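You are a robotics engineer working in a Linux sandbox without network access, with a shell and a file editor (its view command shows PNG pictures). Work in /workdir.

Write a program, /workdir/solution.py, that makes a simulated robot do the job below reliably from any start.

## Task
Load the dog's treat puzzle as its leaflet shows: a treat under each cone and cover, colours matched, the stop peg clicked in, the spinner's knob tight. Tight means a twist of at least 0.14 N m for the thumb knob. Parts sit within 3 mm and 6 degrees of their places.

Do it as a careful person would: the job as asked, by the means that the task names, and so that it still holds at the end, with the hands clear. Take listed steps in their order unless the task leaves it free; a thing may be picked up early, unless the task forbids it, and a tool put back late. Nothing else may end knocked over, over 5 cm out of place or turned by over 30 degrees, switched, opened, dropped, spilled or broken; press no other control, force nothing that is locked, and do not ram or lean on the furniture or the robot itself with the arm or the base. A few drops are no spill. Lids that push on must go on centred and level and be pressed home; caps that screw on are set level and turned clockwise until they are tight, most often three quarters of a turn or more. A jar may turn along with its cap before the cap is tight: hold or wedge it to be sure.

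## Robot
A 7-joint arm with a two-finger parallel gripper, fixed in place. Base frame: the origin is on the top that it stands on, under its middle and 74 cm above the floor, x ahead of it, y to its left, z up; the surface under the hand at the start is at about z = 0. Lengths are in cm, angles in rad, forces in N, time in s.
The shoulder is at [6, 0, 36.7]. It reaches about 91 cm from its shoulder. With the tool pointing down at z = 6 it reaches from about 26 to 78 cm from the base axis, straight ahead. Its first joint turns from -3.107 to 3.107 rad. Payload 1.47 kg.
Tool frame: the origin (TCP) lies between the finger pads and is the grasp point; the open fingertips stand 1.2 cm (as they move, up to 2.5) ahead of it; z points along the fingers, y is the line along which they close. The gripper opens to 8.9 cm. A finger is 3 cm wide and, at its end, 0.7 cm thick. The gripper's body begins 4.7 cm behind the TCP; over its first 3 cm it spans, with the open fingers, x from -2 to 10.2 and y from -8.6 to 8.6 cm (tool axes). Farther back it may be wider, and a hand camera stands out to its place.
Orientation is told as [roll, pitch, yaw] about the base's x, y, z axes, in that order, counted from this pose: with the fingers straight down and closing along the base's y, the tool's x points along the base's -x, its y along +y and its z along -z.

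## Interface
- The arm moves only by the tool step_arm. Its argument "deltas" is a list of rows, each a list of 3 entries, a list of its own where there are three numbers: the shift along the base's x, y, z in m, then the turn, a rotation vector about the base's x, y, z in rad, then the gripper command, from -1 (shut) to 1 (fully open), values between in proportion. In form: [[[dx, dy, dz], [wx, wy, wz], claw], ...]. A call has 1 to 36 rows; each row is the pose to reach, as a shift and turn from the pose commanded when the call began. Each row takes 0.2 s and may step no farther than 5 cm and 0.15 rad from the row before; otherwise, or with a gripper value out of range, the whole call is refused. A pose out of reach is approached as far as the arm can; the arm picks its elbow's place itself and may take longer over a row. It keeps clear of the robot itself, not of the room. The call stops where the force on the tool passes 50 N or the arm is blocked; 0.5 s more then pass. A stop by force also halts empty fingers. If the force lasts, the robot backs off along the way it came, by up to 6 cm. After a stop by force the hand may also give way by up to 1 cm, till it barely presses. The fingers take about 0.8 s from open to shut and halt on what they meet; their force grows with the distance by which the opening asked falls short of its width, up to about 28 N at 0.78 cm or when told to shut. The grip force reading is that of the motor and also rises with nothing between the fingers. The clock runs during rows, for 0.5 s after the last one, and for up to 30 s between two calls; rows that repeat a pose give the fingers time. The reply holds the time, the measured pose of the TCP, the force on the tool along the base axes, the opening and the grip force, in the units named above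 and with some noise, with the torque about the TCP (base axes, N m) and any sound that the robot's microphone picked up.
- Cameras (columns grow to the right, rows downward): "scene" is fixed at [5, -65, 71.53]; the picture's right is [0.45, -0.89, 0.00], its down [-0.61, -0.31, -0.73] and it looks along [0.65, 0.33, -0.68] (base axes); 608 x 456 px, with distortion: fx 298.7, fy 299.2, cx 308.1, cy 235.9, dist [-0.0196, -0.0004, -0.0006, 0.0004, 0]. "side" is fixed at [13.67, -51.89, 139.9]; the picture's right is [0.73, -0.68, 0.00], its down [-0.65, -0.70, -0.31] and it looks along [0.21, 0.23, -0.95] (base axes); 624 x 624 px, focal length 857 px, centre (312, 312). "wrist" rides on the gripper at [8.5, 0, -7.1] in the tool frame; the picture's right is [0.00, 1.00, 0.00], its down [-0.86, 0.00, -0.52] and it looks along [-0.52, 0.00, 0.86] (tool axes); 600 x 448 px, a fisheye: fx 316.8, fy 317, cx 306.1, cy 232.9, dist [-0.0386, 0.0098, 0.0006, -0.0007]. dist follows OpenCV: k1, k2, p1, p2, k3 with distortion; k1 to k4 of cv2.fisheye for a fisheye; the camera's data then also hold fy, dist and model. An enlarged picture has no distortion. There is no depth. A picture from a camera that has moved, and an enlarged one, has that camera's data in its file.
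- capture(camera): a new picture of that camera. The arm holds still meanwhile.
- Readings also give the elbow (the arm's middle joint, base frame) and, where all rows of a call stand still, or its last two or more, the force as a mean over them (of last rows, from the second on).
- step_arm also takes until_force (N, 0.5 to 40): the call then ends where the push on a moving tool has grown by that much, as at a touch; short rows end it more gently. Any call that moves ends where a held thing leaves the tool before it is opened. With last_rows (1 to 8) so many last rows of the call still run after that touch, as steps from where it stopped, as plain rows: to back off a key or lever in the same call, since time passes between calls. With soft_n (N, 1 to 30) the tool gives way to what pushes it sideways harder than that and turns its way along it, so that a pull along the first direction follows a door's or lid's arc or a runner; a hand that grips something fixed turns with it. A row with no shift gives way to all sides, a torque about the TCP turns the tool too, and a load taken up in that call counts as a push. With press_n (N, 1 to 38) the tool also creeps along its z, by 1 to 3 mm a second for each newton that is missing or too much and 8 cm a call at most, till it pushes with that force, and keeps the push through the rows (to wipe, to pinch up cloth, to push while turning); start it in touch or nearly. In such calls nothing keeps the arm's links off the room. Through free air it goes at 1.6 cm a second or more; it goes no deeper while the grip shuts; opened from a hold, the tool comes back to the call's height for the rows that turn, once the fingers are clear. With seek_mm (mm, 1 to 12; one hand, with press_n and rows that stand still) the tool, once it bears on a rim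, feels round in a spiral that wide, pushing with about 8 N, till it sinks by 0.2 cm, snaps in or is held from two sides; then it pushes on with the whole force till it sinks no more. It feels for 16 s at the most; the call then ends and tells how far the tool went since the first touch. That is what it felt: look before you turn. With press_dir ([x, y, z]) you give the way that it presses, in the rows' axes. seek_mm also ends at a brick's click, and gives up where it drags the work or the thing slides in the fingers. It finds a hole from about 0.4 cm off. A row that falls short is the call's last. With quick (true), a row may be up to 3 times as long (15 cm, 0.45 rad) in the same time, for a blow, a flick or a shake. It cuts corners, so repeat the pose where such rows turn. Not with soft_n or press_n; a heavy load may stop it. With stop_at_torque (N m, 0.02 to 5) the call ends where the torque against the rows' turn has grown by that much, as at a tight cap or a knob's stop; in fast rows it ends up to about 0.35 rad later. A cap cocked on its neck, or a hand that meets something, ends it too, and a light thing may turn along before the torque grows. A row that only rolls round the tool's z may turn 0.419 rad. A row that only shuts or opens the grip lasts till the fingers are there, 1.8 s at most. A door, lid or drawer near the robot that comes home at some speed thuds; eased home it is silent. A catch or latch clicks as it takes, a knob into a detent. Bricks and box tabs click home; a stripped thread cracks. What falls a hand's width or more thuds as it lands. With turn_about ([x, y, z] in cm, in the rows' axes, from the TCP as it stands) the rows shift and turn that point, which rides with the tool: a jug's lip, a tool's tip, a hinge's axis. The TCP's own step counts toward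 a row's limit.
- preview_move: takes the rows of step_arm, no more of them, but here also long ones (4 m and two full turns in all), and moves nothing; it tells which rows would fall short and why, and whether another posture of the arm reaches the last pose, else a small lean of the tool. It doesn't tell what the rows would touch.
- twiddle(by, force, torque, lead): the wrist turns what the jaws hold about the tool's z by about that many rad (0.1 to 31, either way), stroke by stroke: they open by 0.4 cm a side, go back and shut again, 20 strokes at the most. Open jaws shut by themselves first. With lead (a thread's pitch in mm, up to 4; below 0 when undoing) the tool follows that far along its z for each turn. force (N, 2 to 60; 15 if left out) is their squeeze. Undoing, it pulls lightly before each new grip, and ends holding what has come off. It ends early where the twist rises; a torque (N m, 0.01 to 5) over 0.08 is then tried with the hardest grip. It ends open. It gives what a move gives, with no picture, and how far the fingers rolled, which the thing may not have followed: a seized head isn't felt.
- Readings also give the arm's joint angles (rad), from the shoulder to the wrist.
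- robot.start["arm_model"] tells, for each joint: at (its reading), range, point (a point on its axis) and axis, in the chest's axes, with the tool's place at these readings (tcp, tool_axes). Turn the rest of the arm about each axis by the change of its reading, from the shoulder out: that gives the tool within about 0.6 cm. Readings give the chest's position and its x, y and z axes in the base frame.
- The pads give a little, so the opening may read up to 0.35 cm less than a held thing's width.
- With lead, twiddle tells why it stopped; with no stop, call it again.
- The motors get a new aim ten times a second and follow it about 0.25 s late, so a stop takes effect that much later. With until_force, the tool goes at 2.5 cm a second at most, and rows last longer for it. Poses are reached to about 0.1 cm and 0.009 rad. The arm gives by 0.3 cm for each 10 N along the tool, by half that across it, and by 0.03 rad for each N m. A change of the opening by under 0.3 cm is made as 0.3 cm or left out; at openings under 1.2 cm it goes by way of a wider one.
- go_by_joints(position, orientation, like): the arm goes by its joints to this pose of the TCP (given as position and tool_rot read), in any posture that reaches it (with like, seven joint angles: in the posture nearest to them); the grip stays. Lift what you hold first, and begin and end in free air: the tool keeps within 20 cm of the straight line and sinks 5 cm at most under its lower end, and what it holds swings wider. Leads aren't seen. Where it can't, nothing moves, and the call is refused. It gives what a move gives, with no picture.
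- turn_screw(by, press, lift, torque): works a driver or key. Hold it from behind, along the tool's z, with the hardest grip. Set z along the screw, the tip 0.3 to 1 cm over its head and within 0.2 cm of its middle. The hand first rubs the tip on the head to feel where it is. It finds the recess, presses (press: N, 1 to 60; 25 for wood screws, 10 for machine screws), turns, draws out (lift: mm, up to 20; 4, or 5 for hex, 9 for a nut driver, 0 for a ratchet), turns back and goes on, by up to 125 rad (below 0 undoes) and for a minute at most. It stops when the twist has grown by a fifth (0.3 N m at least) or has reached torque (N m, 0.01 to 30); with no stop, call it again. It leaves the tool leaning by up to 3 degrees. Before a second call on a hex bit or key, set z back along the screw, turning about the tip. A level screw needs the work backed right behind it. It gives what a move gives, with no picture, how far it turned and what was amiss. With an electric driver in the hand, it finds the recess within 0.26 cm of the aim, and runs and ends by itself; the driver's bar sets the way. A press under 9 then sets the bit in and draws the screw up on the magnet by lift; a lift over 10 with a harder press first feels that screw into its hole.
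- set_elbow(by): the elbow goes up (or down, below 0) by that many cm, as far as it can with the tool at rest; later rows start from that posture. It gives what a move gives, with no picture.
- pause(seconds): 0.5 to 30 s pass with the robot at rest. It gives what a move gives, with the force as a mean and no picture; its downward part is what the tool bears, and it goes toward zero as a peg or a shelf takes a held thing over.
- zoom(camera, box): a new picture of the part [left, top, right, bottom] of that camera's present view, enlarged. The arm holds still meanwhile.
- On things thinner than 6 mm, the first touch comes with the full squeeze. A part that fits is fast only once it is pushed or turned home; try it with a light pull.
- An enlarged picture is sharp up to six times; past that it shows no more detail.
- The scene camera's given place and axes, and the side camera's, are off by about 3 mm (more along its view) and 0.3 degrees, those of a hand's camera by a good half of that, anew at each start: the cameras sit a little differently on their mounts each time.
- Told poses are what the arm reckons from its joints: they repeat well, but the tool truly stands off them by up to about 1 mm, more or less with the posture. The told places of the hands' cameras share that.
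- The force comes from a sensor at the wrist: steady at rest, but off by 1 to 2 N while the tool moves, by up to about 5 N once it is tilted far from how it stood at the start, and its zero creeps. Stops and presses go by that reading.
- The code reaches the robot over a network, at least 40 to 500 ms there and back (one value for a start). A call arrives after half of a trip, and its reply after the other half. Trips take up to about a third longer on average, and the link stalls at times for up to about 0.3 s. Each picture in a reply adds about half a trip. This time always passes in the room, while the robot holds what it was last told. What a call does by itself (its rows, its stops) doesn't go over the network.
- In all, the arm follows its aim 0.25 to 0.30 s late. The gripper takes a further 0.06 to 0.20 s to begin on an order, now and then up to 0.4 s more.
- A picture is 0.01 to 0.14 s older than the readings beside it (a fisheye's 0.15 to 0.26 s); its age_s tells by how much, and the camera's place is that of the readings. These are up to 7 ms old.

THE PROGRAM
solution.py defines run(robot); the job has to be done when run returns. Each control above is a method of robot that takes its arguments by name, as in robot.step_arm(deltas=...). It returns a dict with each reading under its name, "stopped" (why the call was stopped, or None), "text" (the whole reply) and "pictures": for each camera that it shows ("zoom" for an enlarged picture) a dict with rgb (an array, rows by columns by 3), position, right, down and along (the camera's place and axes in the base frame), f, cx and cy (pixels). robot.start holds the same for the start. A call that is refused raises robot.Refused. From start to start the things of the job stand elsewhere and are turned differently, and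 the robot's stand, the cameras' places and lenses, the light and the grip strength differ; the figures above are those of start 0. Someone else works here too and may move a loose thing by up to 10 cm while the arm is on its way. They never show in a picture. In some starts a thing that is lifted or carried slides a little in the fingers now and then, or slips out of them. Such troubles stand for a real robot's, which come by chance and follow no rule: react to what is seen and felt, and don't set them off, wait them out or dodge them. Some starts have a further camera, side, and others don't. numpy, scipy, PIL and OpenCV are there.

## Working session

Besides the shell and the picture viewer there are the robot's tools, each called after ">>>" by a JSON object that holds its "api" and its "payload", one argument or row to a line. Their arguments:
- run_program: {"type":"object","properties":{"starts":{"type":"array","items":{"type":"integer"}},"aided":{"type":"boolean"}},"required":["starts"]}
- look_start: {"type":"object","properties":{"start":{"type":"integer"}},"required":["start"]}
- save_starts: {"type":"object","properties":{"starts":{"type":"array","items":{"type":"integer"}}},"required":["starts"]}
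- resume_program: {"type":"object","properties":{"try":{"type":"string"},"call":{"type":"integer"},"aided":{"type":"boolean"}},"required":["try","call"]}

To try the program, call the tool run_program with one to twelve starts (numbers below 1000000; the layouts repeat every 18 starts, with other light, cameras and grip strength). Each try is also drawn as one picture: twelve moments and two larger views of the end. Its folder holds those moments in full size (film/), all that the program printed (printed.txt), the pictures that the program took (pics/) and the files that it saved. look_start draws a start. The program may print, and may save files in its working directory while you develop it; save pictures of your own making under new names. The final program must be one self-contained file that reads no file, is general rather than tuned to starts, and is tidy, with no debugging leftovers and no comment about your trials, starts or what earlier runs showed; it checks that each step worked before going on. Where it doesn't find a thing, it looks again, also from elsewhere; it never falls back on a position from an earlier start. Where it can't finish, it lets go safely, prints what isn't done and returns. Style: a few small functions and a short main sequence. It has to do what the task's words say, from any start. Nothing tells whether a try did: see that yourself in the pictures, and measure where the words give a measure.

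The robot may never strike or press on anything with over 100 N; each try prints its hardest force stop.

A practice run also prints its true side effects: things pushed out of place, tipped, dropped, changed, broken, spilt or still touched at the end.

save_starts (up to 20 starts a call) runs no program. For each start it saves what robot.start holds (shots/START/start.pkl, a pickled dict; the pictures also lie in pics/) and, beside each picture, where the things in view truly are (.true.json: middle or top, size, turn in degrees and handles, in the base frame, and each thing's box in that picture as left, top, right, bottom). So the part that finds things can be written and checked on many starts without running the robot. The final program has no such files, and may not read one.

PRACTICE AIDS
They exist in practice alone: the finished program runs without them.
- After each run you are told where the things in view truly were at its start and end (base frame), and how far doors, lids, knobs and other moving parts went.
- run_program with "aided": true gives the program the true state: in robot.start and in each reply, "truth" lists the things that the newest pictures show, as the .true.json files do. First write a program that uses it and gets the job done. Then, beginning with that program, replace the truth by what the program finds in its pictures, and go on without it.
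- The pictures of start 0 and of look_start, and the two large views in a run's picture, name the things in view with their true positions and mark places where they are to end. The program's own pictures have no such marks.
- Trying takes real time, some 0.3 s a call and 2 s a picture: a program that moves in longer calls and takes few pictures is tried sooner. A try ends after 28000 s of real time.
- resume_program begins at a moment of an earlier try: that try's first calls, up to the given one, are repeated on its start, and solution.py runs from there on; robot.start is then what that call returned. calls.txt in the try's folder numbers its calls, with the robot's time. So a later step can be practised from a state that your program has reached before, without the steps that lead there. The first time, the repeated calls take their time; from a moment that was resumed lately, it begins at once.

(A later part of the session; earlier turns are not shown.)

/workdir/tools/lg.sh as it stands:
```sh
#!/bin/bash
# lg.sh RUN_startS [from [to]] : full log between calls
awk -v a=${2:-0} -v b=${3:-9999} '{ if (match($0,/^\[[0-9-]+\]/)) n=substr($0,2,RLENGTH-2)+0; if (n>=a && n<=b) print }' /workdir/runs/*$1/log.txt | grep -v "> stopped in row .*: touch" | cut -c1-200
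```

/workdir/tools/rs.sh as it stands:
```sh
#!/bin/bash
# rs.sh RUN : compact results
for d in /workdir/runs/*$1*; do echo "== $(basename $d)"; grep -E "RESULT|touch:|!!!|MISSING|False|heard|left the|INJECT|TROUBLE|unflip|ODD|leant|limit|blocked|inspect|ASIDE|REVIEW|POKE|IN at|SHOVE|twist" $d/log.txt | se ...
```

```bash
cd /workdir; cat src/2_vision.py
```

```text
# ---------------------------------------------------------------- pictures

HUES = {"red": (0, 2.5), "brown": (16, 1.6), "orange": (26, 1.6), "wood": (38, 1.0), "yellow": (54, 2.6),
        "green": (131, 1.0), "blue": (220, 1.8), "purple": (266, 1.8)}  # hue in degrees, and how narrow it is
SHADES = {"red": ((-25, 11), (0.45, 1)), "brown": ((-15, 24), (0.25, 0.66)), "orange": ((12, 35), (0.53, 1)),
          "yellow": ((36, 72), (0.5, 1)), "green": ((95, 165), (0.3, 1)), "blue": ((195, 240), (0.4, 1)),
          "purple": ((245, 300), (0.3, 1)), "white": ((0, 360), (0, 0.25)),
          "black": ((180, 255), (0.05, 0.25))}  # ranges of hue and saturation


class View:
    """A picture with its camera. `hidden` marks the pixels that say nothing about what is sought."""

    def __init__(self, picture):
        self.picture = picture
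        self.told = np.eye(4)
        self.told[:3] = np.column_stack([picture[key] for key in ("right", "down", "along", "position")])
        self.pose = self.told
        self.focal = np.array([picture["f"], picture.get("fy", picture["f"])])
        self.middle = np.array([picture["cx"], picture["cy"]]) - 0.5
        self.rgb = balanced(picture["rgb"])
        self.glare = np.clip((picture["rgb"][..., 0] - 235.0) / 12, 0, 1)
        self.hidden = np.zeros(self.rgb.shape[:2], bool)
        self.scores = {}
        if picture.get("model") == "fisheye":
            rows, columns = np.indices(self.hidden.shape)
            self.hidden = np.hypot(columns - self.middle[0], rows - self.middle[1]) > picture["f"]

    def stretch(self, angle):
        """The lens's image radius, in focal lengths, at this angle from its axis."""
        model, k = self.picture.get("model"), self.picture.get("dist")
        if model == "fisheye":
            return angle * np.polyval([*k[::-1], 1], angle ** 2)
        radius = np.tan(np.minimum(angle, 1.2))
        return radius * np.polyval([k[4], k[1], k[0], 1], radius ** 2) if model == "radial" else radius

    def project(self, points, pose=None):
        pose = self.pose if pose is None else pose
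        local = (points - pose[:3, 3]) @ pose[:3, :3]
        off_axis = np.hypot(local[..., :1], local[..., 1:2]) + 1e-9
        return self.middle + self.focal * local[..., :2] * self.stretch(np.arctan2(off_axis, local[..., 2:])) / off_axis

    def onto(self, pixels, height):
        """The points of a level plane that these pixels show."""
        flat = (np.asarray(pixels, float) - self.middle) / self.focal
        radius = np.linalg.norm(flat, axis=-1, keepdims=True) + 1e-9
        angles = np.linspace(0, 1.2, 400)
        angle = np.interp(radius, self.stretch(angles), angles)
        rays = np.concatenate([flat / radius * np.sin(angle), np.cos(angle)], -1) @ self.pose[:3, :3].T
        return self.pose[:3, 3] + rays * (height - self.pose[2, 3]) / np.minimum(rays[..., 2:], -1e-3)

    def scale(self, point):
        """Pixels to the cm at this point."""
        return self.focal[0] / np.linalg.norm(point - self.pose[:3, 3])

    def lookup(self, image, pixels, outside):
        columns, rows = np.moveaxis(np.rint(pixels).astype(int), -1, 0)
        inside = (columns >= 0) & (columns < image.shape[1]) & (rows >= 0) & (rows < image.shape[0])
        return np.where(inside, image[rows * inside, columns * inside], outside)

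    def sees(self, points):
        return ~self.lookup(self.hidden, self.project(points), True)

    def paint(self, bodies, margin=0.0):
        """The pixels covered by these convex bodies, each given as points."""
        mask = np.zeros(self.hidden.shape, np.uint8)
        for points in bodies:
            if len(points) < 10:
                steps = np.linspace(0, 1, 12)[:, None, None, None]
                points = (points[:, None] * steps + points * (1 - steps)).reshape(-1, 3)
            points = points[unit(points - self.pose[:3, 3]) @ self.pose[:3, 2] > 0.3]
            if len(points) > 2:
                hull = cv2.convexHull(np.rint(self.project(points)).astype(np.int32))
                cv2.fillConvexPoly(mask, hull, 1)
                cv2.polylines(mask, [hull], True, 1, 1 + int(2 * margin * self.scale(points.mean(0))))
        return mask > 0

    def without(self, bodies, margin=0.12):
        """A copy in which these bodies are hidden too."""
        view = copy(self)
        view.hidden = self.hidden | self.paint(bodies, margin)
        return view

    def score(self, colour):
        if colour not in self.scores:
            self.scores[colour] = colour_score(self.rgb, self.glare, colour).astype(np.float32)
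        return self.scores[colour]

    def shade(self, colour):
        """The pixels that have this colour."""
        hue, saturation, value = cv2.split(cv2.cvtColor(self.rgb, cv2.COLOR_RGB2HSV))
        hues, saturations = SHADES[colour]
        return (((hue - hues[0]) % 360 <= hues[1] - hues[0] + 25 * self.glare) & (value > 140 * (colour == "white"))
                & (saturations[0] - 0.2 * self.glare <= saturation) & (saturation <= saturations[1]))


def balanced(rgb):
    """The picture, smoothed a little, with its greys made neutral and of a set brightness."""
    image = cv2.GaussianBlur(rgb.astype(np.float32), (0, 0), 0.7)
    pixels = image[::4, ::4].reshape(-1, 3)
    grey = pixels[(np.ptp(pixels, axis=1) < 0.28 * pixels.max(1)) & (pixels.max(1) > 30) & (pixels.max(1) < 235)]
    if len(grey) < 100:
        return image
    return image / np.median(grey / grey.mean(1, keepdims=True), axis=0).astype(np.float32)


def colour_score(rgb, glare, colour):
    """High where the picture has this colour; about 0 on the grey table."""
    hue, saturation, value = cv2.split(cv2.cvtColor(rgb, cv2.COLOR_RGB2HSV))
    if colour == "white":
        return np.log(rgb.min(2) + 20) * 0.6 - saturation
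    if colour == "black":  # little darker than the table, but bluer
        red, blue = np.log(rgb[..., 0] + 8), np.log(rgb[..., 2] + 8)
        return 3.5 * np.clip(blue - red, -0.1, 0.13) - 0.5 * red - np.maximum(saturation - 0.25, 0)
    centre, narrow = HUES[colour]
    if colour == "orange":  # where its red is overexposed, it looks yellower than it is
        hue = hue - np.clip(hue - centre, 0, 28) * glare
    off = np.radians(hue - centre)
    return np.maximum(saturation * value / (value + 12) * (np.cos(off) - narrow * abs(np.sin(off))), 0)


# ---------------------------------------------------------------- fitting outlines

def outline(view, bodies, pose, spacing):
    """Points on the outline of a union of convex bodies as the camera sees it, and the outline's directions there."""
    eye = apply(inv(pose), view.pose[:3, 3])[0]
    ahead = unit(np.vstack(bodies).mean(0) - eye)
    right = unit(np.cross(pose[:3, :3].T @ view.pose[:3, 1], ahead))
    axes = np.column_stack([right, np.cross(ahead, right), ahead])

    def flat(points):
        local = (points - eye) @ axes
        return (1000 * local[:, :2] / np.maximum(local[:, 2:], 0.5)).astype(np.float32)

    rims = [points[cv2.convexHull(flat(points), returnPoints=False).ravel()] for points in bodies]
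    places, directions = [], []
    for rim in rims:
        sides = np.roll(rim, -1, 0) - rim
        ends = np.concatenate([[0], np.cumsum(np.linalg.norm(sides, axis=1))])
        along = np.arange(spacing / 2, ends[-1], spacing)
        side = np.searchsorted(ends, along) - 1
        points = rim[side] + unit(sides[side]) * (along - ends[side])[:, None]
        free = np.ones(len(points), bool)
        for other in (flat(other) for other in rims if other is not rim):
            free &= [cv2.pointPolygonTest(other, pixel, True) < -1 for pixel in flat(points).tolist()]
        places.append(points[free])
        directions.append(unit(sides[side])[free])
    return np.vstack(places), np.vstack(directions)


def edges(view, colour, bodies, pose, reach):
    """Where the colour ends within `reach` of the outline: model points, their pixels, the normals, and how
    many of the outline's points were in view."""
    size = np.ptp(np.vstack(bodies), axis=0).max()
    points, directions = outline(view, bodies, pose, max(0.15, size / 45))
    world = apply(pose, points)
    pixels = view.project(world)
    normals = unit(view.project(apply(pose, points + 0.01 * directions)) - pixels + 1e-9)[:, ::-1] * [1, -1]
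    width = np.clip(reach * view.scale(world.mean(0)), 2.5, 60)
    clear = ~view.lookup(view.hidden, pixels[:, None] + normals[:, None] * np.array([[-3], [0], [3]]), True).any(1)
    points, pixels, normals = points[clear], pixels[clear], normals[clear]
    if not len(points):
        return points, pixels, normals, 0
    steps = np.arange(-width - 2, width + 2, 0.25)
    grid = (pixels[:, None] + normals[:, None] * steps[:, None]).astype(np.float32)
    profile = cv2.remap(view.score(colour), grid, None, cv2.INTER_LINEAR, borderMode=cv2.BORDER_REPLICATE)
    drop = -10 * gaussian_filter1d(profile, 4, axis=1, order=1, mode="nearest")
    drop[view.lookup(view.hidden, grid, True)] = 0
    best = (drop * np.exp(-0.5 * (steps / width) ** 2)).argmax(1)
    found = (drop[np.arange(len(best)), best] > 0.05) & (abs(steps[best]) < width)
    return points[found], (pixels + normals * steps[best, None])[found], normals[found], len(points)


class Match:
    """The edges that one view shows near a model's outlines."""

    def __init__(self, view, model, pose, reach):
        found = [edges(view, colour, [getattr(body, "points", body) for body in bodies], pose, reach)
                 for colour, bodies in model.items()]
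        self.view = view
        self.points, self.pixels, self.normals = (np.vstack([part[k] for part in found]) for k in range(3))
        self.in_view = sum(part[3] for part in found)
        self.scale = view.scale(pose[:3, 3])

    def errors(self, pose, bleed, camera=None):
        """Each edge's distance from the outline, in cm, if colours bleed outward by that many pixels."""
        pixels = self.view.project(apply(pose, self.points), camera)
        return (((pixels - self.pixels) * self.normals).sum(1) + bleed) / self.scale


@dataclass
class Fit:
    pose: np.ndarray
    hits: int  # the outline's points that lie on an edge
    share: float  # of those in view
    error: float

    def shows(self, kind):
        return self.hits > 12 and self.error < (0.1 if kind.colour in HUES else 0.13)


UPRIGHT = 0.12  # the most that a standing part seems to lean
ON_TABLE = (3, 3, 0, 0, 0, 1)


def bleed(value):
    return 1.0 + 1.8 * np.tanh(value / 5)


def fit(views, model, pose, spread, reaches):
    """The pose near this one that puts the model's outlines on the views' edges. `spread` tells how far each of
    the three shifts and turns, in the model's frame, may be expected to go."""
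    spread, delta = np.array(spread, float), np.zeros(7)
    for reach in reaches:
        matches = [Match(view, model, pose @ twist(delta[:6] * spread), reach) for view in views]
        noise = max(reach / 4, 0.4 / matches[0].scale)

        def errors(values):
            moved = pose @ twist(values[:6] * spread)
            misfit = np.concatenate([match.errors(moved, bleed(values[6])) for match in matches]) / noise
            return np.concatenate([np.sign(misfit) * np.sqrt(np.log1p(misfit ** 2)), values])

        delta = least_squares(errors, delta, method="lm", max_nfev=60).x
    pose = pose @ twist(delta[:6] * spread)
    misfit = abs(np.concatenate([match.errors(pose, bleed(delta[6])) for match in matches]))
    hits = misfit < max(0.12, 1.2 / matches[0].scale)
    in_view = max(sum(match.in_view for match in matches), 1)
    return Fit(pose, hits.sum(), hits.sum() / in_view, (np.minimum(misfit, 0.3).sum() + 0.3 * (in_view - len(hits))) / in_view)


def calibrate(views, board):
    """The hand camera's offset on its mount, from views of the board with different headings."""
    spread, values = np.array([0.2] * 3 + [0.004] * 3 + [1, 1, 0.1, 0]), np.zeros(10)

    def unpack(values):
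        scaled = values * spread
        return twist(scaled[:6]), board @ frame(scaled[6], scaled[7], 0, scaled[8])

    for reach in (0.6, 0.3, 0.15, 0.15):
        mount, pose = unpack(values)
        for view in views:
            view.pose = view.told @ mount
        matches = [Match(view, BOARD_MODEL, pose, reach) for view in views]

        def errors(values):
            mount, pose = unpack(values)
            misfit = np.concatenate([match.errors(pose, bleed(values[9]), match.view.told @ mount) for match in matches]) / (reach / 3)
            return np.concatenate([np.sign(misfit) * np.sqrt(np.log1p(misfit ** 2)), 3 * values])

        values = least_squares(errors, values, method="lm", max_nfev=100).x
    return unpack(values)


# ---------------------------------------------------------------- finding things

def best_poses(views, probes, places, yaws, count):
    """The level poses at which weighted probe points, (score of a view, points, weight), gather the most."""
    totals = np.zeros((len(yaws), len(places)))
    for view in views:
        for score, points, weight in probes:
            image = np.where(view.hidden, 0, score(view))
            for k, yaw in enumerate(yaws):
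                pixels = view.project(apply(frame(yaw=yaw), points) + places[:, None])
                totals[k] += weight * view.lookup(image, pixels, 0).mean(1)
    order = np.unravel_index(np.argsort(-totals, axis=None)[:count], totals.shape)
    return [frame(*places[place], yaws[yaw]) for yaw, place in zip(*order)]


def level_grid(xs, ys, height=0.0):
    return np.array([[x, y, height] for x in xs for y in ys])


def find_board(view):
    """The board's pose from one picture, or None."""
    def blurred(colour):
        return lambda view: cv2.GaussianBlur(np.minimum(view.score(colour), 0.3), (0, 0), 2)

    places = level_grid(np.arange(-40, 85, 1.5), np.arange(-80, 80, 1.5))
    places = places[view.lookup(view.score("wood"), view.project(places + [0, 0, BOARD_TOP]), 0) > 0.1]
    if not len(places):
        return None
    probes = [(blurred(colour), solids[0].points[::9], 1.0) for colour, solids in RING_SOLIDS.items()]
    probes += [(blurred(colour), level_grid((x - 1.5, x, x + 1.5), [-9.05], 4.1), 0.7) for colour, (x, _) in SLOTS.items()]
    probes += [(blurred("wood"), level_grid((2, 8, 14), (-9, 0, 9), BOARD_TOP), 1.0)]
    guesses = best_poses([view], probes, places, np.radians(np.arange(0, 360, 8)), 3)
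    found = max((fit([view], BOARD_MODEL, guess, ON_TABLE, (2, 1.2, 0.6, 0.3)) for guess in guesses),
                key=lambda found: found.hits)
    return found.pose if found.hits > 90 and found.share > 0.4 else None


def find_leaflet(views, board):
    """The leaflet's pose: a white face that stands behind the board, with dark table along its foot."""
    def paper(view):
        white = view.score("white")
        table = np.percentile(white[~view.hidden], 25)
        return cv2.blur(np.clip((white - table) / 0.2 - 2, -1, 1), (3, 3))

    def face(xs, ups):
        return np.array([[x, *(LEAFLET_FOOT + up * (LEAFLET_HEAD - LEAFLET_FOOT))] for x in xs for up in ups])

    across = np.linspace(-19.5, 19.5, 7)
    beside = np.vstack([level_grid(across, [-12.0]), level_grid((-24, 24), (-10, -7, -4))])
    probes = [(paper, face(across, (0.04, 0.3, 0.6, 0.95)), 1.0), (paper, face(across, [0.03]), 0.5), (paper, beside, -1.2)]
    places = apply(board, level_grid(np.arange(-36, 37, 2.0), np.arange(14, 52, 2.0)))
    guess = best_poses(views, probes, places, yaw_of(board) + np.radians(np.arange(-48, 49, 6)), 1)[0]
    return fit(views, {"white": [LEAFLET_FACE]}, guess, ON_TABLE, (2.5, 1.5, 0.8, 0.4))


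def blobs(view, kind, covered):
    """The outline of each patch that has the part's colour and isn't `covered`."""
    mask = view.score(kind.colour) > 0.17 if kind.colour in HUES else view.shade(kind.colour)
    mask = cv2.morphologyEx((mask & ~covered).astype(np.uint8), cv2.MORPH_OPEN, np.ones((3, 3), np.uint8))
    contours, _ = cv2.findContours(mask, cv2.RETR_EXTERNAL, cv2.CHAIN_APPROX_NONE)
    return [contour[:, 0] for contour in contours if len(contour) > 12]


def guesses(view, kind, contour):
    """Upright poses of the part that might explain this patch."""
    points = view.onto(contour, min(kind.height / 2, 1.0 if kind in COVERS else 9))
    (x, y), sides, angle = cv2.minAreaRect(points[:, :2].astype(np.float32))
    yaw = np.radians(angle) + (sides[1] > sides[0]) * np.pi / 2
    pose = frame(x, y, 0, yaw)
    if np.hypot(x - SHOULDER[0], y) > 100:
        return []
    expected = view.paint(Thing(kind, pose).bodies()).sum()
    if not 0.35 * expected < cv2.contourArea(contour) < 2.5 * expected:
        return []
    return [pose @ frame(yaw=turn) for turn in ((0, np.pi / 2) if kind in COVERS else (0,))]


def fit_part(views, kind, pose, sunk=0.0, ring=()):
    """Fit a part that may have moved or turned on its support. Its foot may be sunk that far into a hole, and a
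    ring of its own colour may stand round it."""
    base = frame(*pose[:3, 3])
    bodies = Thing(kind, inv(base) @ pose).bodies() + [body - base[:3, 3] for body in ring]
    if sunk:
        bodies = [np.maximum(body, [-np.inf, -np.inf, min(sunk, kind.height - 0.2)]) for body in bodies]
    turning = kind.symmetry == 2 or tilt_of(pose) > UPRIGHT
    found = fit(views, {kind.colour: bodies}, base, (0.5, 0.5, 0, 0, 0, 0.2 * turning), (0.9, 0.5, 0.25, 0.15))
    found.pose = found.pose @ inv(base) @ pose
    return found


def has_colour(view, kind, pose):
    """Whether the picture has the part's colour inside its outline."""
    inside = view.paint(Thing(kind, pose).bodies()) & ~view.hidden
    return inside.sum() > 10 and view.shade(kind.colour)[inside].mean() > (0.25 if kind is PEG else 0.4)


def detect(view, kind, covered):
    """The fits of all parts of this kind that the view shows standing on the table."""
    found = []
    for contour in blobs(view, kind, covered):
        fits = [fit_part([view], kind, pose) for pose in guesses(view, kind, contour)]
        best = min(fits, key=lambda found: found.error, default=None)
        if best and best.shows(kind) and has_colour(view, kind, best.pose):
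            found.append(best)
    return found


def spots_of_colour(views, kind, centre, count):
    """The points near this centre where all the views show a patch of the part's colour and size."""
    steps = np.arange(-20, 20.1, 0.5)
    points = np.vstack([level_grid(centre[0] + steps, centre[1] + steps, height) for height in np.arange(0.9, 7, 0.7)])
    responses = []
    for view in views:
        size = kind.width * view.scale(centre) / 3
        score = np.where(view.hidden, np.median(view.score(kind.colour)), view.score(kind.colour))
        patches = cv2.GaussianBlur(score, (0, 0), size) - cv2.GaussianBlur(score, (0, 0), 2.5 * size)
        responses.append(view.lookup(np.where(view.hidden, 0, patches), view.project(points), 0))
    response, spots = np.sort(responses, axis=0)[-2:].min(0) + np.mean(responses, axis=0), []
    for _ in range(count):
        spots.append(points[response.argmax()])
        response[np.linalg.norm((points - spots[-1]) * [1, 1, 0.5], axis=1) < 2.5] = -np.inf
    return spots


def resting_poses(kind, point):
    """The poses in which a part can lie with its middle over this point of a flat place."""
    for tilt in kind.tilts:
        part = Thing(kind, frame(pitch=tilt))
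        pose = shifted(part.pose, -np.append(part.middle()[:2], np.vstack(part.bodies())[:, 2].min() if tilt else 0))
        if tilt % np.pi:
            yaws = np.arange(8) * np.pi / 4
        else:
            yaws = np.arange(0, 3.1, np.pi / (12 if kind is BONE else 4)) if kind.symmetry == 2 else [0.0]
        yield from (frame(*point, yaw) @ pose for yaw in yaws)


def fit_freely(views, kind, pose):
    """Fit a part that may lean on something, or lie on top of it."""
    middle = frame(z=kind.height / 2)
    spread = (1, 1, 1, 0.4, 0.4, 0.4 * (kind.symmetry == 2))
    found = fit(views, {kind.colour: Thing(kind, inv(middle)).bodies()}, pose @ middle, spread, (1.2, 0.8, 0.5, 0.25, 0.15))
    flipped = kind in (TREAT, BONE) and tilt_of(found.pose) > np.pi / 2  # these are the same either way up
    found.pose = found.pose @ frame(roll=np.pi * flipped) @ inv(middle)
    return found


def find_anyhow(views, kind, centre, floor, seats):
    """The pose of a part near this centre, however it lies, or None. `floor` gives the height under a point.
    At the poses `seats`, where little of it would show, it is also sought upright and cocked."""
    fits = [fit_part(views, kind, seat) for seat in seats]
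    for spot in spots_of_colour(views, kind, centre, 4):
        height = floor(kind, spot)
        sunk = BOARD_TOP - height if height else 0
        fits += [fit_part(views, kind, pose, sunk * (tilt_of(pose) < UPRIGHT)) for pose in resting_poses(kind, [*spot[:2], height])]
    fits.sort(key=lambda found: found.error)
    free = sorted((fit_freely(views, kind, found.pose) for found in fits[:8]), key=lambda found: found.error)
    upended = frame(z=kind.height, roll=np.pi)
    free += [fit_freely(views, kind, found.pose @ upended) for found in free[:2]]
    fits += [fit_freely(views, kind, seat @ frame(yaw=yaw) @ frame(-0.5, 0, 0.4, pitch=0.35)) for seat in seats for yaw in range(6)]
    doubts = [found.error + 0.012 * (tilt_of(found.pose) > UPRIGHT) for found in fits] + [found.error + 0.03 for found in free]
    for found in np.array(fits + free)[np.argsort(doubts)]:
        if (found.shows(kind) and found.hits > 40 and -0.6 < np.vstack(Thing(kind, found.pose).bodies())[:, 2].min() < 6
                and sum(has_colour(view, kind, found.pose) for view in views) >= 2):
            return found.pose
    return None


def hand_bodies(tool, gap):
    return [apply(tool, box_points(box, 1.0)) for box in finger_boxes(gap) + PALM_BOXES[:1]]
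```

```bash
cd /workdir; ls runs | tail -8; tools/lg.sh 043_start9; cat runs/*043_start9/q.txt; cat runs/*043_start9/calls.txt | cut -c1-200
```

```text
041_start0
042_start1
043_start10
043_start11
043_start6
043_start7
043_start8
043_start9
[5]   > out of reach, approached as far as the arm can: row 2 (row 2: the arm would meet the robot's body F [0.1, -0.2, -0.3] M [0.03, 0.0, 0.02] gap 8.88
[5] ODD joints: leeway 0.47 step 0.09 rows 10 took 1.5 r 36 from [-0.8  -0.73  0.46  2.82  0.58  0.53 -0.41] expected [-0.54 -0.72  0.65  2.62  0.44  1.17 -0.4 ] got [-0.92 -0.81  0.61  2.77  0.72  0.
[6]   > out of reach, approached as far as the arm can: row 1 (row 1: the arm would meet the robot's body F [0.1, 0.0, -0.1] M [0.0, 0.01, -0.01] gap 8.88
[6] ODD joints: leeway 0.52 step 0.08 rows 9 took 0.9 r 36 from [-0.92 -0.81  0.61  2.77  0.72  0.71 -0.52] expected [-0.69 -0.8   0.76  2.61  0.55  1.23 -0.5 ] got [-0.92 -0.81  0.61  2.77  0.71  0.7
[7]   > out of reach, approached as far as the arm can: row 1 (row 1: the arm would meet the robot's body F [0.1, -0.1, -0.1] M [0.03, 0.0, 0.02] gap 8.88
[7] ODD joints: leeway 0.52 step 0.08 rows 9 took 0.9 r 36 from [-0.92 -0.81  0.61  2.77  0.71  0.72 -0.52] expected [-0.69 -0.8   0.76  2.61  0.55  1.23 -0.49] got [-0.91 -0.81  0.61  2.78  0.71  0.7
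[7] survey TROUBLE the arm did not get to its goal (n468 s0.66 e0.195)(n466 s0.66 e0.194)(n167 s0.24 e0.263)
[7] !!! Stopped: the arm did not get to its goal.
[8]   > out of reach, approached as far as the arm can: row 1 (row 1: the arm would meet the robot's body F [0.0, -0.2, -0.3] M [0.03, -0.01, 0.0] gap 8.88
[8] ODD joints: leeway 0.52 step 0.05 rows 7 took 0.8 r 36 from [-0.91 -0.81  0.61  2.78  0.71  0.72 -0.52] expected [-0.96 -0.89  0.51  2.59  0.59  0.98 -0.47] got [-0.91 -0.82  0.61  2.77  0.71  0.7
[8] !!! Not in place: treat, treat, treat, treat, treat, yellow cover, green cover, stop peg, purple cone, blue cone, red cone, spinner, thumb knob.
[8] cpu 1
0 0.0 -0.33 40.53 32.86 -2.81 -0.0 -0.0 -1.859 -0.894 1.183 2.194 0.813 1.447 2.142 16.8 19.3 56.61
1 1.1 -0.33 40.52 32.97 -2.81 -0.0 -0.0 -1.859 -0.892 1.182 2.192 0.812 1.449 2.142 16.8 19.3 56.61
2 6.7 -0.39 37.55 32.39 -0.24 -0.48 0.0 -0.948 -0.759 0.639 2.765 0.541 0.6 -0.108 -1.41 15.71 60.89
3 8.1 -0.4 37.18 32.25 0.0 -0.52 -0.0 -0.801 -0.735 0.457 2.822 0.585 0.531 -0.414 -3.59 13.22 61.6
5 9.6 -0.32 36.27 32.02 0.0 -0.45 -0.0 -0.92 -0.805 0.613 2.775 0.717 0.71 -0.522 -2.61 16.22 60.09
6 10.5 -0.31 36.09 32.03 0.0 -0.44 -0.0 -0.916 -0.808 0.613 2.772 0.71 0.723 -0.518 -2.72 16.28 60.1
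7 11.4 -0.3 35.95 31.9 0.0 -0.44 -0.0 -0.906 -0.812 0.613 2.779 0.714 0.724 -0.522 -2.93 16.29 60.0
8 12.2 -0.3 35.93 32.22 0.0 -0.44 -0.0 -0.906 -0.819 0.607 2.772 0.709 0.735 -0.518 -2.99 16.4 59.92
1 1.1 s step_arm
2 6.7 s step_arm
3 8.1 s step_arm
4 8.2 s capture
5 9.6 s step_arm
6 10.5 s step_arm
7 11.4 s step_arm
8 12.2 s step_arm
```

```bash
cd /workdir; N=200 W=220 tools/rs.sh 043_start10 | tail -50; grep -l "robot's body" runs/*/log.txt | wc -l; grep -c "robot's body" runs/*/log.txt | grep -v ":0"
```

```text
[881] inspect TROUBLE the arm did not get to its goal 
[881] !!! Attempt 1 failed: the arm did not get to its goal.
[884] measure: spinner MISSING (n32 s0.23 e0.237) err [-0.12 0. 0.02] yaw -25.3
[886] ODD joints: leeway 0.00 step 0.52 rows 17 took 4.1 r 33 from [ 0.76 0.21 -1.06 2.02 0.78 1.17 -1.97] expected [ 0.7 0.25 -0.99 2.54 0.91 0.94 -2.68] got [ 0.82 0.3 -1.11 2.53 0.96 0.99 -2.71]
[887] measure: spinner MISSING (n26 s0.18 e0.244) err [-0.15 0.06 0.02] yaw -25.5
[889] regroup: unflip for [ 0.16 33.28 13.12 -1.7 -0.52 0. ] q [ 0.7 -0.05 -0.3 2.07 -0.51 1.37 2.13]
[891] measure: spinner MISSING (n33 s0.23 e0.237) err [-0.11 -0.01 0.02] yaw -25.3
[899] inspect: spinner at [21.69 6.99] (n93 s0.31 e0.214)(n102 s0.49 e0.161)(n83 s0.42 e0.178) known truth []
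[908] inspect: spinner at [73.64 4.89] (n56 s0.23 e0.233)(n145 s0.60 e0.132)(n133 s0.48 e0.162) known truth []
[916] inspect: spinner at [47.67 5.94] (n91 s0.27 e0.219)(n134 s0.38 e0.196)(n126 s0.36 e0.195) known truth [([39.1, 1.8, 3.5], 0)]
[917] ODD joints: leeway 0.66 step 0.33 rows 9 took 14.9 r 43 from [ 1.57 0.12 -1.38 2.6 0.39 0.27 -0.28] expected [ 1.53 -0.06 -1.42 2.61 -0.18 0.28 0.13] got [ 1.9 0.07 -1.73 2.61 0.2 0.29 -0.15]
[920] regroup: unflip for [ 0.79 33.08 17.15 -1.06 0. 0. ] q [ 0.49 -0.19 -0.33 2.17 -0.07 1.16 1.11]
[927] inspect: spinner at [24.41 24.9 ] (n102 s0.38 e0.200)(n103 s0.40 e0.190)(n106 s0.40 e0.190) known truth []
[935] inspect: spinner at [72.37 22.96] (n56 s0.15 e0.258)(n66 s0.19 e0.245)(n63 s0.19 e0.247) known truth []
[943] inspect: spinner at [48.55 27.93] (n109 s0.33 e0.211)(n115 s0.35 e0.199)(n125 s0.37 e0.198) known truth []
[949] ODD joints: leeway 0.33 step 0.06 rows 10 took 1.1 r 18 from [ 1.4 -0.92 0.47 2.94 0.34 1.26 -0.4 ] expected [ 1.9 -0.99 0.6 2.94 0.41 1.29 -0.74] got [ 1.4 -0.92 0.47 2.94 0.34 1.26 -0.4 ]
[950] ODD joints: leeway 0.33 step 0.06 rows 10 took 1.0 r 18 from [ 1.4 -0.92 0.47 2.94 0.34 1.26 -0.4 ] expected [ 1.9 -0.99 0.6 2.94 0.41 1.29 -0.74] got [ 1.4 -0.92 0.47 2.94 0.34 1.26 -0.4 ]
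[950] inspect TROUBLE the arm did not get to its goal 
[950] !!! Attempt 2 failed: the arm did not get to its goal.
[954] measure: spinner MISSING (n32 s0.23 e0.237) err [-0.09 -0.02 0.02] yaw -25.3
[956] ODD joints: leeway 0.08 step 0.09 rows 9 took 2.5 r 33 from [-1.25 0.41 0.76 2.45 -2.5 -0.42 1.06] expected [-0.9 0.67 0.57 2.04 -2.97 -0.77 0.96] got [-0.74 0.62 0.35 2.05 -2.78 -0.79 0.77]
[956] ODD joints: leeway 0.19 step 0.22 rows 31 took 9.1 r 33 from [-1.31 -0.6 1.83 2.61 0.2 0.63 1.86] expected [-1.87 1.17 1.39 2.54 -0.91 0.94 -1.34] got [-0.74 0.62 0.35 2.05 -2.78 -0.79 0.77]
[957] measure: spinner MISSING (n27 s0.19 e0.246) err [-0.11 0.05 0.02] yaw -25.6
[960] measure: spinner MISSING (n34 s0.24 e0.236) err [-0.1 0. 0.02] yaw -25.3
[964] regroup: unflip for [ 0.08 21.1 16.06 -0.86 0.17 0. ] q [-0.02 -0.08 0.09 2.05 0.14 1.3 0.75]
[970] inspect: spinner at [21.7 7.01] (n67 s0.28 e0.220)(n82 s0.43 e0.183)(n83 s0.41 e0.183) known truth []
[978] inspect: spinner at [73.65 4.89] (n60 s0.25 e0.222)(n146 s0.59 e0.135)(n145 s0.59 e0.135) known truth []
[986] inspect: spinner at [47.67 5.95] (n114 s0.27 e0.223)(n132 s0.38 e0.197)(n130 s0.37 e0.194) known truth [([39.1, 1.8, 3.5], 0)]
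[994] inspect: spinner at [24.43 24.91] (n93 s0.35 e0.207)(n114 s0.41 e0.192)(n115 s0.43 e0.191) known truth []
[1003] inspect: spinner at [72.39 22.96] (n60 s0.14 e0.260)(n93 s0.23 e0.237)(n89 s0.22 e0.238) known truth []
[1012] inspect: spinner at [48.57 27.93] (n107 s0.35 e0.205)(n124 s0.37 e0.199)(n115 s0.35 e0.201) known truth []
[1017] ODD joints: leeway 0.32 step 0.07 rows 22 took 3.8 r 18 from [ 0.56 -0.86 0.19 2.95 0.2 1.22 0.17] expected [ 1.89 -1. 0.6 2.94 0.42 1.29 -0.75] got [ 1.39 -0.93 0.47 2.94 0.34 1.26 -0.4 ]
[1018] ODD joints: leeway 0.33 step 0.06 rows 10 took 1.1 r 18 from [ 1.39 -0.93 0.47 2.94 0.34 1.26 -0.4 ] expected [ 1.89 -0.99 0.6 2.94 0.41 1.29 -0.75] got [ 1.39 -0.92 0.47 2.94 0.34 1.26 -0.41]
[1019] ODD joints: leeway 0.33 step 0.06 rows 10 took 1.1 r 18 from [ 1.39 -0.92 0.47 2.94 0.34 1.26 -0.41] expected [ 1.89 -0.99 0.6 2.94 0.42 1.29 -0.75] got [ 1.39 -0.92 0.47 2.94 0.34 1.26 -0.41]
[1019] inspect TROUBLE the arm did not get to its goal 
[1019] !!! Attempt 3 failed: the arm did not get to its goal.
[1020] ODD joints: leeway 0.38 step 0.15 rows 28 took 1.2 r 18 from [ 1.39 -0.92 0.47 2.94 0.34 1.26 -0.41] expected [ 0.61 0.21 -0.89 2.54 0.87 0.91 -2.66] got [ 1.39 -0.92 0.47 2.94 0.34 1.26 -0.41]
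[1021] ODD joints: leeway 0.38 step 0.15 rows 28 took 1.1 r 18 from [ 1.39 -0.92 0.47 2.94 0.34 1.26 -0.41] expected [ 0.61 0.21 -0.89 2.54 0.87 0.91 -2.66] got [ 1.39 -0.92 0.47 2.94 0.34 1.26 -0.41]
[1022] ODD joints: leeway 0.38 step 0.15 rows 28 took 1.2 r 18 from [ 1.39 -0.92 0.47 2.94 0.34 1.26 -0.41] expected [ 0.61 0.21 -0.89 2.54 0.87 0.91 -2.66] got [ 1.39 -0.92 0.47 2.94 0.34 1.26 -0.41]
[1022] !!! Attempt 4 failed: the arm did not get to its goal.
[1023] ODD joints: leeway 0.38 step 0.15 rows 28 took 1.2 r 18 from [ 1.39 -0.92 0.47 2.94 0.34 1.26 -0.41] expected [ 0.61 0.21 -0.89 2.54 0.87 0.91 -2.66] got [ 1.39 -0.92 0.47 2.94 0.34 1.26 -0.41]
[1024] ODD joints: leeway 0.38 step 0.15 rows 28 took 1.1 r 18 from [ 1.39 -0.92 0.47 2.94 0.34 1.26 -0.41] expected [ 0.61 0.21 -0.89 2.54 0.87 0.91 -2.66] got [ 1.39 -0.92 0.47 2.94 0.34 1.26 -0.41]
[1025] ODD joints: leeway 0.38 step 0.15 rows 28 took 1.2 r 18 from [ 1.39 -0.92 0.47 2.94 0.34 1.26 -0.41] expected [ 0.61 0.21 -0.89 2.54 0.87 0.91 -2.66] got [ 1.39 -0.92 0.47 2.94 0.34 1.26 -0.41]
[1025] !!! Attempt 5 failed: the arm did not get to its goal.
[1026] ODD joints: leeway 0.38 step 0.15 rows 28 took 1.2 r 18 from [ 1.39 -0.92 0.47 2.94 0.34 1.26 -0.41] expected [ 0.61 0.21 -0.89 2.54 0.87 0.91 -2.66] got [ 1.39 -0.92 0.47 2.94 0.34 1.26 -0.41]
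[1027] ODD joints: leeway 0.38 step 0.15 rows 28 took 1.1 r 18 from [ 1.39 -0.92 0.47 2.94 0.34 1.26 -0.41] expected [ 0.61 0.21 -0.89 2.54 0.87 0.91 -2.66] got [ 1.39 -0.92 0.47 2.94 0.34 1.26 -0.41]
[1028] ODD joints: leeway 0.38 step 0.15 rows 28 took 1.1 r 18 from [ 1.39 -0.92 0.47 2.94 0.34 1.26 -0.41] expected [ 0.61 0.21 -0.89 2.54 0.87 0.91 -2.66] got [ 1.39 -0.92 0.47 2.94 0.34 1.26 -0.41]
[1028] !!! Attempt 6 failed: the arm did not get to its goal.
[1028] !!! Stopped: the spinner could not be put in its place.
[1029] !!! Not in place: spinner.
3
runs/030_start14/log.txt:2
runs/043_start10/log.txt:18
runs/043_start9/log.txt:4
```

View /workdir/start0/pics/000_scene.png

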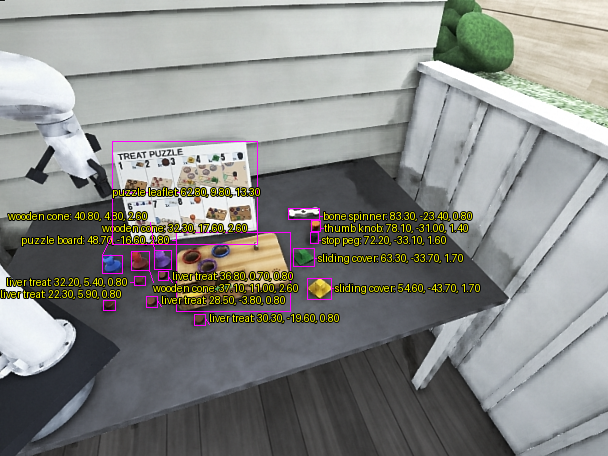

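```bash
cd /workdir; for r in 030_start14 043_start10 043_start9; do grep "robot's body" runs/$r/log.txt | cut -c1-130 | awk '!s[substr($0,7)]++' | head -5; for n in $(grep "robot's body" runs/$r/log.txt | sed -E 's/^\[([0-9]+)\].*/\1/'); do grep -E "^$n " runs/$r/q.txt; done | head -12; done; grep -h "out of reach" runs/0[34]*/log.txt | sed -E 's/.*\(row [0-9]+: //; s/ F \[.*//' | sed -E 's/[0-9.]+/N/g' | sort | uniq -c; ls runs/043_start10 | grep -v pkl; ls runs/043_start10/film
```

```text
[148]   > out of reach, approached as far as the arm can: row 19 (row 19: the arm would meet the robot's body F [-0.7, -0.4, -0.1]
[403]   > out of reach, approached as far as the arm can: row 1 (row 1: the arm would meet the robot's body F [0.6, 0.6, -0.1] M [
[880]   > out of reach, approached as far as the arm can: row 3 (row 3: the arm would meet the robot's body F [0.6, -0.4, -0.2] M 
[881]   > out of reach, approached as far as the arm can: row 1 (row 1: the arm would meet the robot's body F [0.6, -0.3, -0.2] M 
[948]   > out of reach, approached as far as the arm can: row 14 (row 14: the arm would meet the robot's body F [0.4, -0.2, -0.1] 
[949]   > out of reach, approached as far as the arm can: row 1 (row 1: the arm would meet the robot's body F [0.6, -0.3, -0.1] M 
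[950]   > out of reach, approached as far as the arm can: row 1 (row 1: the arm would meet the robot's body F [0.4, -0.2, -0.1] M 
880 2154.7 1.84 24.27 26.4 0.4 0.17 -0.0 2.046 -0.611 -0.148 2.742 -0.15 1.175 -0.236 12.38 -10.8 63.69
881 2155.7 1.84 24.25 26.37 0.4 0.17 0.0 2.047 -0.614 -0.148 2.742 -0.15 1.175 -0.243 12.49 -10.9 63.61
948 2369.2 1.83 18.25 23.63 0.1 0.17 -0.0 1.395 -0.923 0.471 2.937 0.335 1.265 -0.4 0.11 -19.8 58.09
949 2370.3 1.83 18.26 23.63 0.1 0.17 -0.0 1.395 -0.923 0.469 2.937 0.335 1.265 -0.4 0.11 -19.8 58.09
950 2371.3 1.83 18.27 23.63 0.1 0.17 -0.0 1.395 -0.923 0.469 2.937 0.335 1.265 -0.4 0.11 -19.8 58.09
951 2372.5 1.83 18.26 23.63 0.1 0.17 -0.0 1.395 -0.923 0.469 2.937 0.335 1.265 -0.4 0.11 -19.8 58.09
1017 2576.8 1.83 18.28 23.6 0.1 0.17 -0.0 1.391 -0.925 0.473 2.939 0.339 1.264 -0.403 0.01 -19.79 58.09
1018 2577.9 1.82 18.29 23.6 0.1 0.17 -0.0 1.389 -0.923 0.473 2.939 0.339 1.264 -0.405 -0.11 -19.8 58.09
1019 2579.0 1.82 18.3 23.6 0.1 0.17 -0.0 1.389 -0.923 0.473 2.939 0.339 1.264 -0.405 -0.11 -19.8 58.09
1020 2580.2 1.82 18.3 23.6 0.1 0.17 -0.0 1.389 -0.923 0.473 2.939 0.339 1.264 -0.405 -0.11 -19.8 58.09
1021 2581.3 1.82 18.29 23.6 0.1 0.17 -0.0 1.389 -0.923 0.473 2.939 0.339 1.264 -0.405 -0.11 -19.8 58.09
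1022 2582.5 1.82 18.29 23.6 0.1 0.17 -0.0 1.389 -0.923 0.473 2.939 0.339 1.264 -0.405 -0.11 -19.8 58.09
[5]   > out of reach, approached as far as the arm can: row 2 (row 2: the arm would meet the robot's body F [0.1, -0.2, -0.3] M [0
[6]   > out of reach, approached as far as the arm can: row 1 (row 1: the arm would meet the robot's body F [0.1, 0.0, -0.1] M [0.
[7]   > out of reach, approached as far as the arm can: row 1 (row 1: the arm would meet the robot's body F [0.1, -0.1, -0.1] M [0
[8]   > out of reach, approached as far as the arm can: row 1 (row 1: the arm would meet the robot's body F [0.0, -0.2, -0.3] M [0
5 9.6 -0.32 36.27 32.02 0.0 -0.45 -0.0 -0.92 -0.805 0.613 2.775 0.717 0.71 -0.522 -2.61 16.22 60.09
6 10.5 -0.31 36.09 32.03 0.0 -0.44 -0.0 -0.916 -0.808 0.613 2.772 0.71 0.723 -0.518 -2.72 16.28 60.1
7 11.4 -0.3 35.95 31.9 0.0 -0.44 -0.0 -0.906 -0.812 0.613 2.779 0.714 0.724 -0.522 -2.93 16.29 60.0
8 12.2 -0.3 35.93 32.22 0.0 -0.44 -0.0 -0.906 -0.819 0.607 2.772 0.709 0.735 -0.518 -2.99 16.4 59.92
      1 joint N, N at its end (N is at the shoulder)
     24 the arm would meet the robot's body
calls.txt
film
film.png
log.txt
pics
printed.txt
q.txt
solution.py
00_0s.png
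01_54s.png
02_138s.png
03_221s.png
04_342s.png
05_553s.png
06_852s.png
07_1059s.png
08_1309s.png
09_1614s.png
10_2250s.png
11_2592s.pnggrep: runs/030_start14/q.txt: No such file or directory
grep: runs/030_start14/q.txt: No such file or directory
```

```bash
cd /workdir; tools/lg.sh 043_start10 780 882 | cut -c1-220 | grep -v "push:" | head -70
```

```text
[780] check_board: True (n246 s0.96 e0.040) err [-0.16 -0.01] -0.4
[780] measure: yellow cover  (n16 s1.00 e0.008) err [-0.04 -0.09 -0.  ] yaw 0.8
[780] confirm: seen [0.02 0.  ] RESULT yellow cover [ 0.11 -0.    0.01] yaw 0 tilt 0 t=1848.3
[783] check_board: True (n175 s0.93 e0.049) err [-0.2  -0.01] -0.7
[783] measure: green cover  (n40 s1.00 e0.022) err [-0.15 -0.08 -0.  ] yaw 0.4
[783] confirm: seen [0.03 0.  ] RESULT green cover [ 0.02 -0.03  0.01] yaw -1 tilt 0 t=1855.5
[786] check_board: True (n275 s0.98 e0.040) err [-0.18 -0.05] -0.3
[786] measure: stop peg  (n50 s1.00 e0.024) err [-0.1  -0.01  0.02]
[786] confirm: seen [-0.02 -0.05] RESULT stop peg [ 0.02 -0.02 -0.02] yaw 0 tilt 0 t=1866.0
[788] check_board: True (n324 s0.83 e0.069) err [-0.1  -0.01] -0.3
[788] measure: purple cone MISSING (n108 s0.96 e0.052)(n7 s0.88 e0.058) err [-0.05 -0.1   0.02]
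[790] check_board: True (n315 s0.99 e0.039) err [-0.12  0.04] -0.5
[790] measure: purple cone MISSING (n107 s1.00 e0.026)(n8 s1.00 e0.040) err [-0.08 -0.06  0.02]
[793] check_board: True (n349 s0.90 e0.048) err [-0.14 -0.02] -0.4
[793] measure: purple cone  (n104 s0.97 e0.046)(n4 s0.57 e0.125) err [-0.09  0.02  0.02]
[793] confirm: seen [ 0.   -0.13] RESULT purple cone [ 0.06 -0.04 -0.02] yaw -0 tilt 0 t=1882.6
[795] check_board: True (n349 s0.83 e0.067) err [-0.05 -0.02] -0.3
[795] measure: blue cone  (n102 s0.90 e0.055)(n9 s0.90 e0.056) err [-0.22 -0.08  0.02]
[795] confirm: seen [ 0.2  -0.02] RESULT blue cone [ 0.06 -0.08 -0.02] yaw -0 tilt 0 t=1887.0
[797] check_board: True (n211 s0.89 e0.057) err [-0.11  0.05] -0.5
[797] measure: red cone  (n112 s1.00 e0.022)(n7 s1.00 e0.040) err [-0.14  0.12  0.02]
[797] confirm: seen [ 0.03 -0.06] RESULT red cone [ 0.05  0.1  -0.02] yaw 0 tilt 0 t=1889.6
[799] check_board: True (n294 s0.92 e0.057) err [-0.16 -0.05] -0.4
[799] measure: spinner MISSING (n27 s0.20 e0.240) err [-0.14  0.02  0.02] yaw -25.4
[801] check_board: True (n288 s0.92 e0.048) err [-0.16 -0.03] -0.5
[801] measure: spinner MISSING (n21 s0.15 e0.258) err [-0.14  0.04  0.02] yaw -25.5
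[805] check_board: True (n198 s0.90 e0.039) err [-0.13 -0.07] -0.4
[805] measure: spinner MISSING (n31 s0.22 e0.238) err [-0.11 -0.02  0.02] yaw -25.4
[805] confirm TROUBLE the spinner is not in its place (n31 s0.22 e0.238)
[808] check_board: True (n291 s0.97 e0.050) err [-0.15 -0.03] -0.5
[808] measure: thumb knob  (n52 s0.91 e0.055) err [-0.14  0.02  0.  ]
[808] confirm: seen [ 0.   -0.08] RESULT thumb knob [ 0.05 -0.1  -0.  ] yaw -0 tilt 0 t=1921.1
[808] review: REVIEW left ['spinner']
[811] check_board: True (n199 s0.95 e0.034) err [-0.13 -0.05] -0.4
[811] measure: spinner MISSING (n32 s0.23 e0.237) err [-0.11  0.    0.02] yaw -25.4
[815] check_board: True (n282 s0.90 e0.047) err [-0.12 -0.02] -0.5
[815] measure: spinner MISSING (n27 s0.20 e0.248) err [-0.11  0.06  0.02] yaw -25.5
[819] check_board: True (n227 s0.95 e0.033) err [-0.12 -0.04] -0.3
[819] measure: spinner MISSING (n31 s0.22 e0.240) err [-0.09  0.01  0.02] yaw -25.3
[823] regroup: unflip for [-0.08 35.14 17.15 -1.07  0.    0.  ]  q [ 0.04 -0.18  0.09  2.16  0.02  1.16  1.05]
[829] inspect: spinner at [38.99  1.78] (n112 s0.26 e0.227)(n124 s0.36 e0.197)(n122 s0.37 e0.202) known  truth [([39.1, 1.8, 3.5], 0)]
[837] inspect: spinner at [47.68  5.96] (n111 s0.30 e0.211)(n98 s0.30 e0.204)(n109 s0.33 e0.205) known  truth [([39.1, 1.8, 3.5], 0)]
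[845] inspect: spinner at [21.71  7.03] (n69 s0.23 e0.232)(n92 s0.49 e0.162)(n92 s0.43 e0.182) known  truth []
[855] inspect: spinner at [ 18.97 -10.88] (n44 s0.17 e0.250)(n60 s0.29 e0.224)(n56 s0.28 e0.219) known  truth []
[863] inspect: spinner at [24.44 24.93] (n104 s0.39 e0.197)(n110 s0.37 e0.199)(n113 s0.40 e0.191) known  truth []
[872] inspect: spinner at [48.58 27.94] (n109 s0.35 e0.200)(n126 s0.38 e0.198)(n124 s0.39 e0.194) known  truth []
[875] ODD joints: leeway 0.35 step 0.34 rows 16 took 4.1 r 18 from [-0.37  0.4   0.94  2.24 -0.69  0.48  0.5 ] expected [ 0.07 -1.04  0.67  2.92  0.57  1.39 -0.18] got [-1.71  1.06  2.44  2.93 -0.51  
[878] regroup: unflip for [ 2.41 18.33 23.6   0.4   0.17  0.  ]  q [ 1.26 -0.1  -1.04  2.   -0.15  1.36 -0.27]
[880]   > out of reach, approached as far as the arm can: row 3 (row 3: the arm would meet the robot's body F [0.6, -0.4, -0.2] M [0.09, 0.06, 0.0] gap 8.87
[880] ODD joints: leeway 0.31 step 0.05 rows 13 took 1.3 r 24 from [ 1.93 -0.55 -0.21  2.66 -0.18  1.19 -0.22] expected [ 2.4  -0.85  0.08  2.96 -0.    1.2  -0.36] got [ 2.05 -0.61 -0.15  2.74 -0.15  
[880] ODD joints: leeway 0.31 step 0.05 rows 35 took 6.7 r 24 from [ 1.26 -0.1  -1.04  2.   -0.15  1.36 -0.27] expected [ 2.4  -0.85  0.07  2.96 -0.01  1.2  -0.36] got [ 2.05 -0.61 -0.15  2.74 -0.15  
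[881]   > out of reach, approached as far as the arm can: row 1 (row 1: the arm would meet the robot's body F [0.6, -0.3, -0.2] M [0.08, 0.06, 0.0] gap 8.87
[881] ODD joints: leeway 0.31 step 0.07 rows 8 took 1.0 r 24 from [ 2.05 -0.61 -0.15  2.74 -0.15  1.18 -0.24] expected [ 2.41 -0.85  0.07  2.96 -0.01  1.2  -0.35] got [ 2.05 -0.61 -0.15  2.74 -0.15  1
[881] inspect TROUBLE the arm did not get to its goal 
[881] !!! Attempt 1 failed: the arm did not get to its goal.
```

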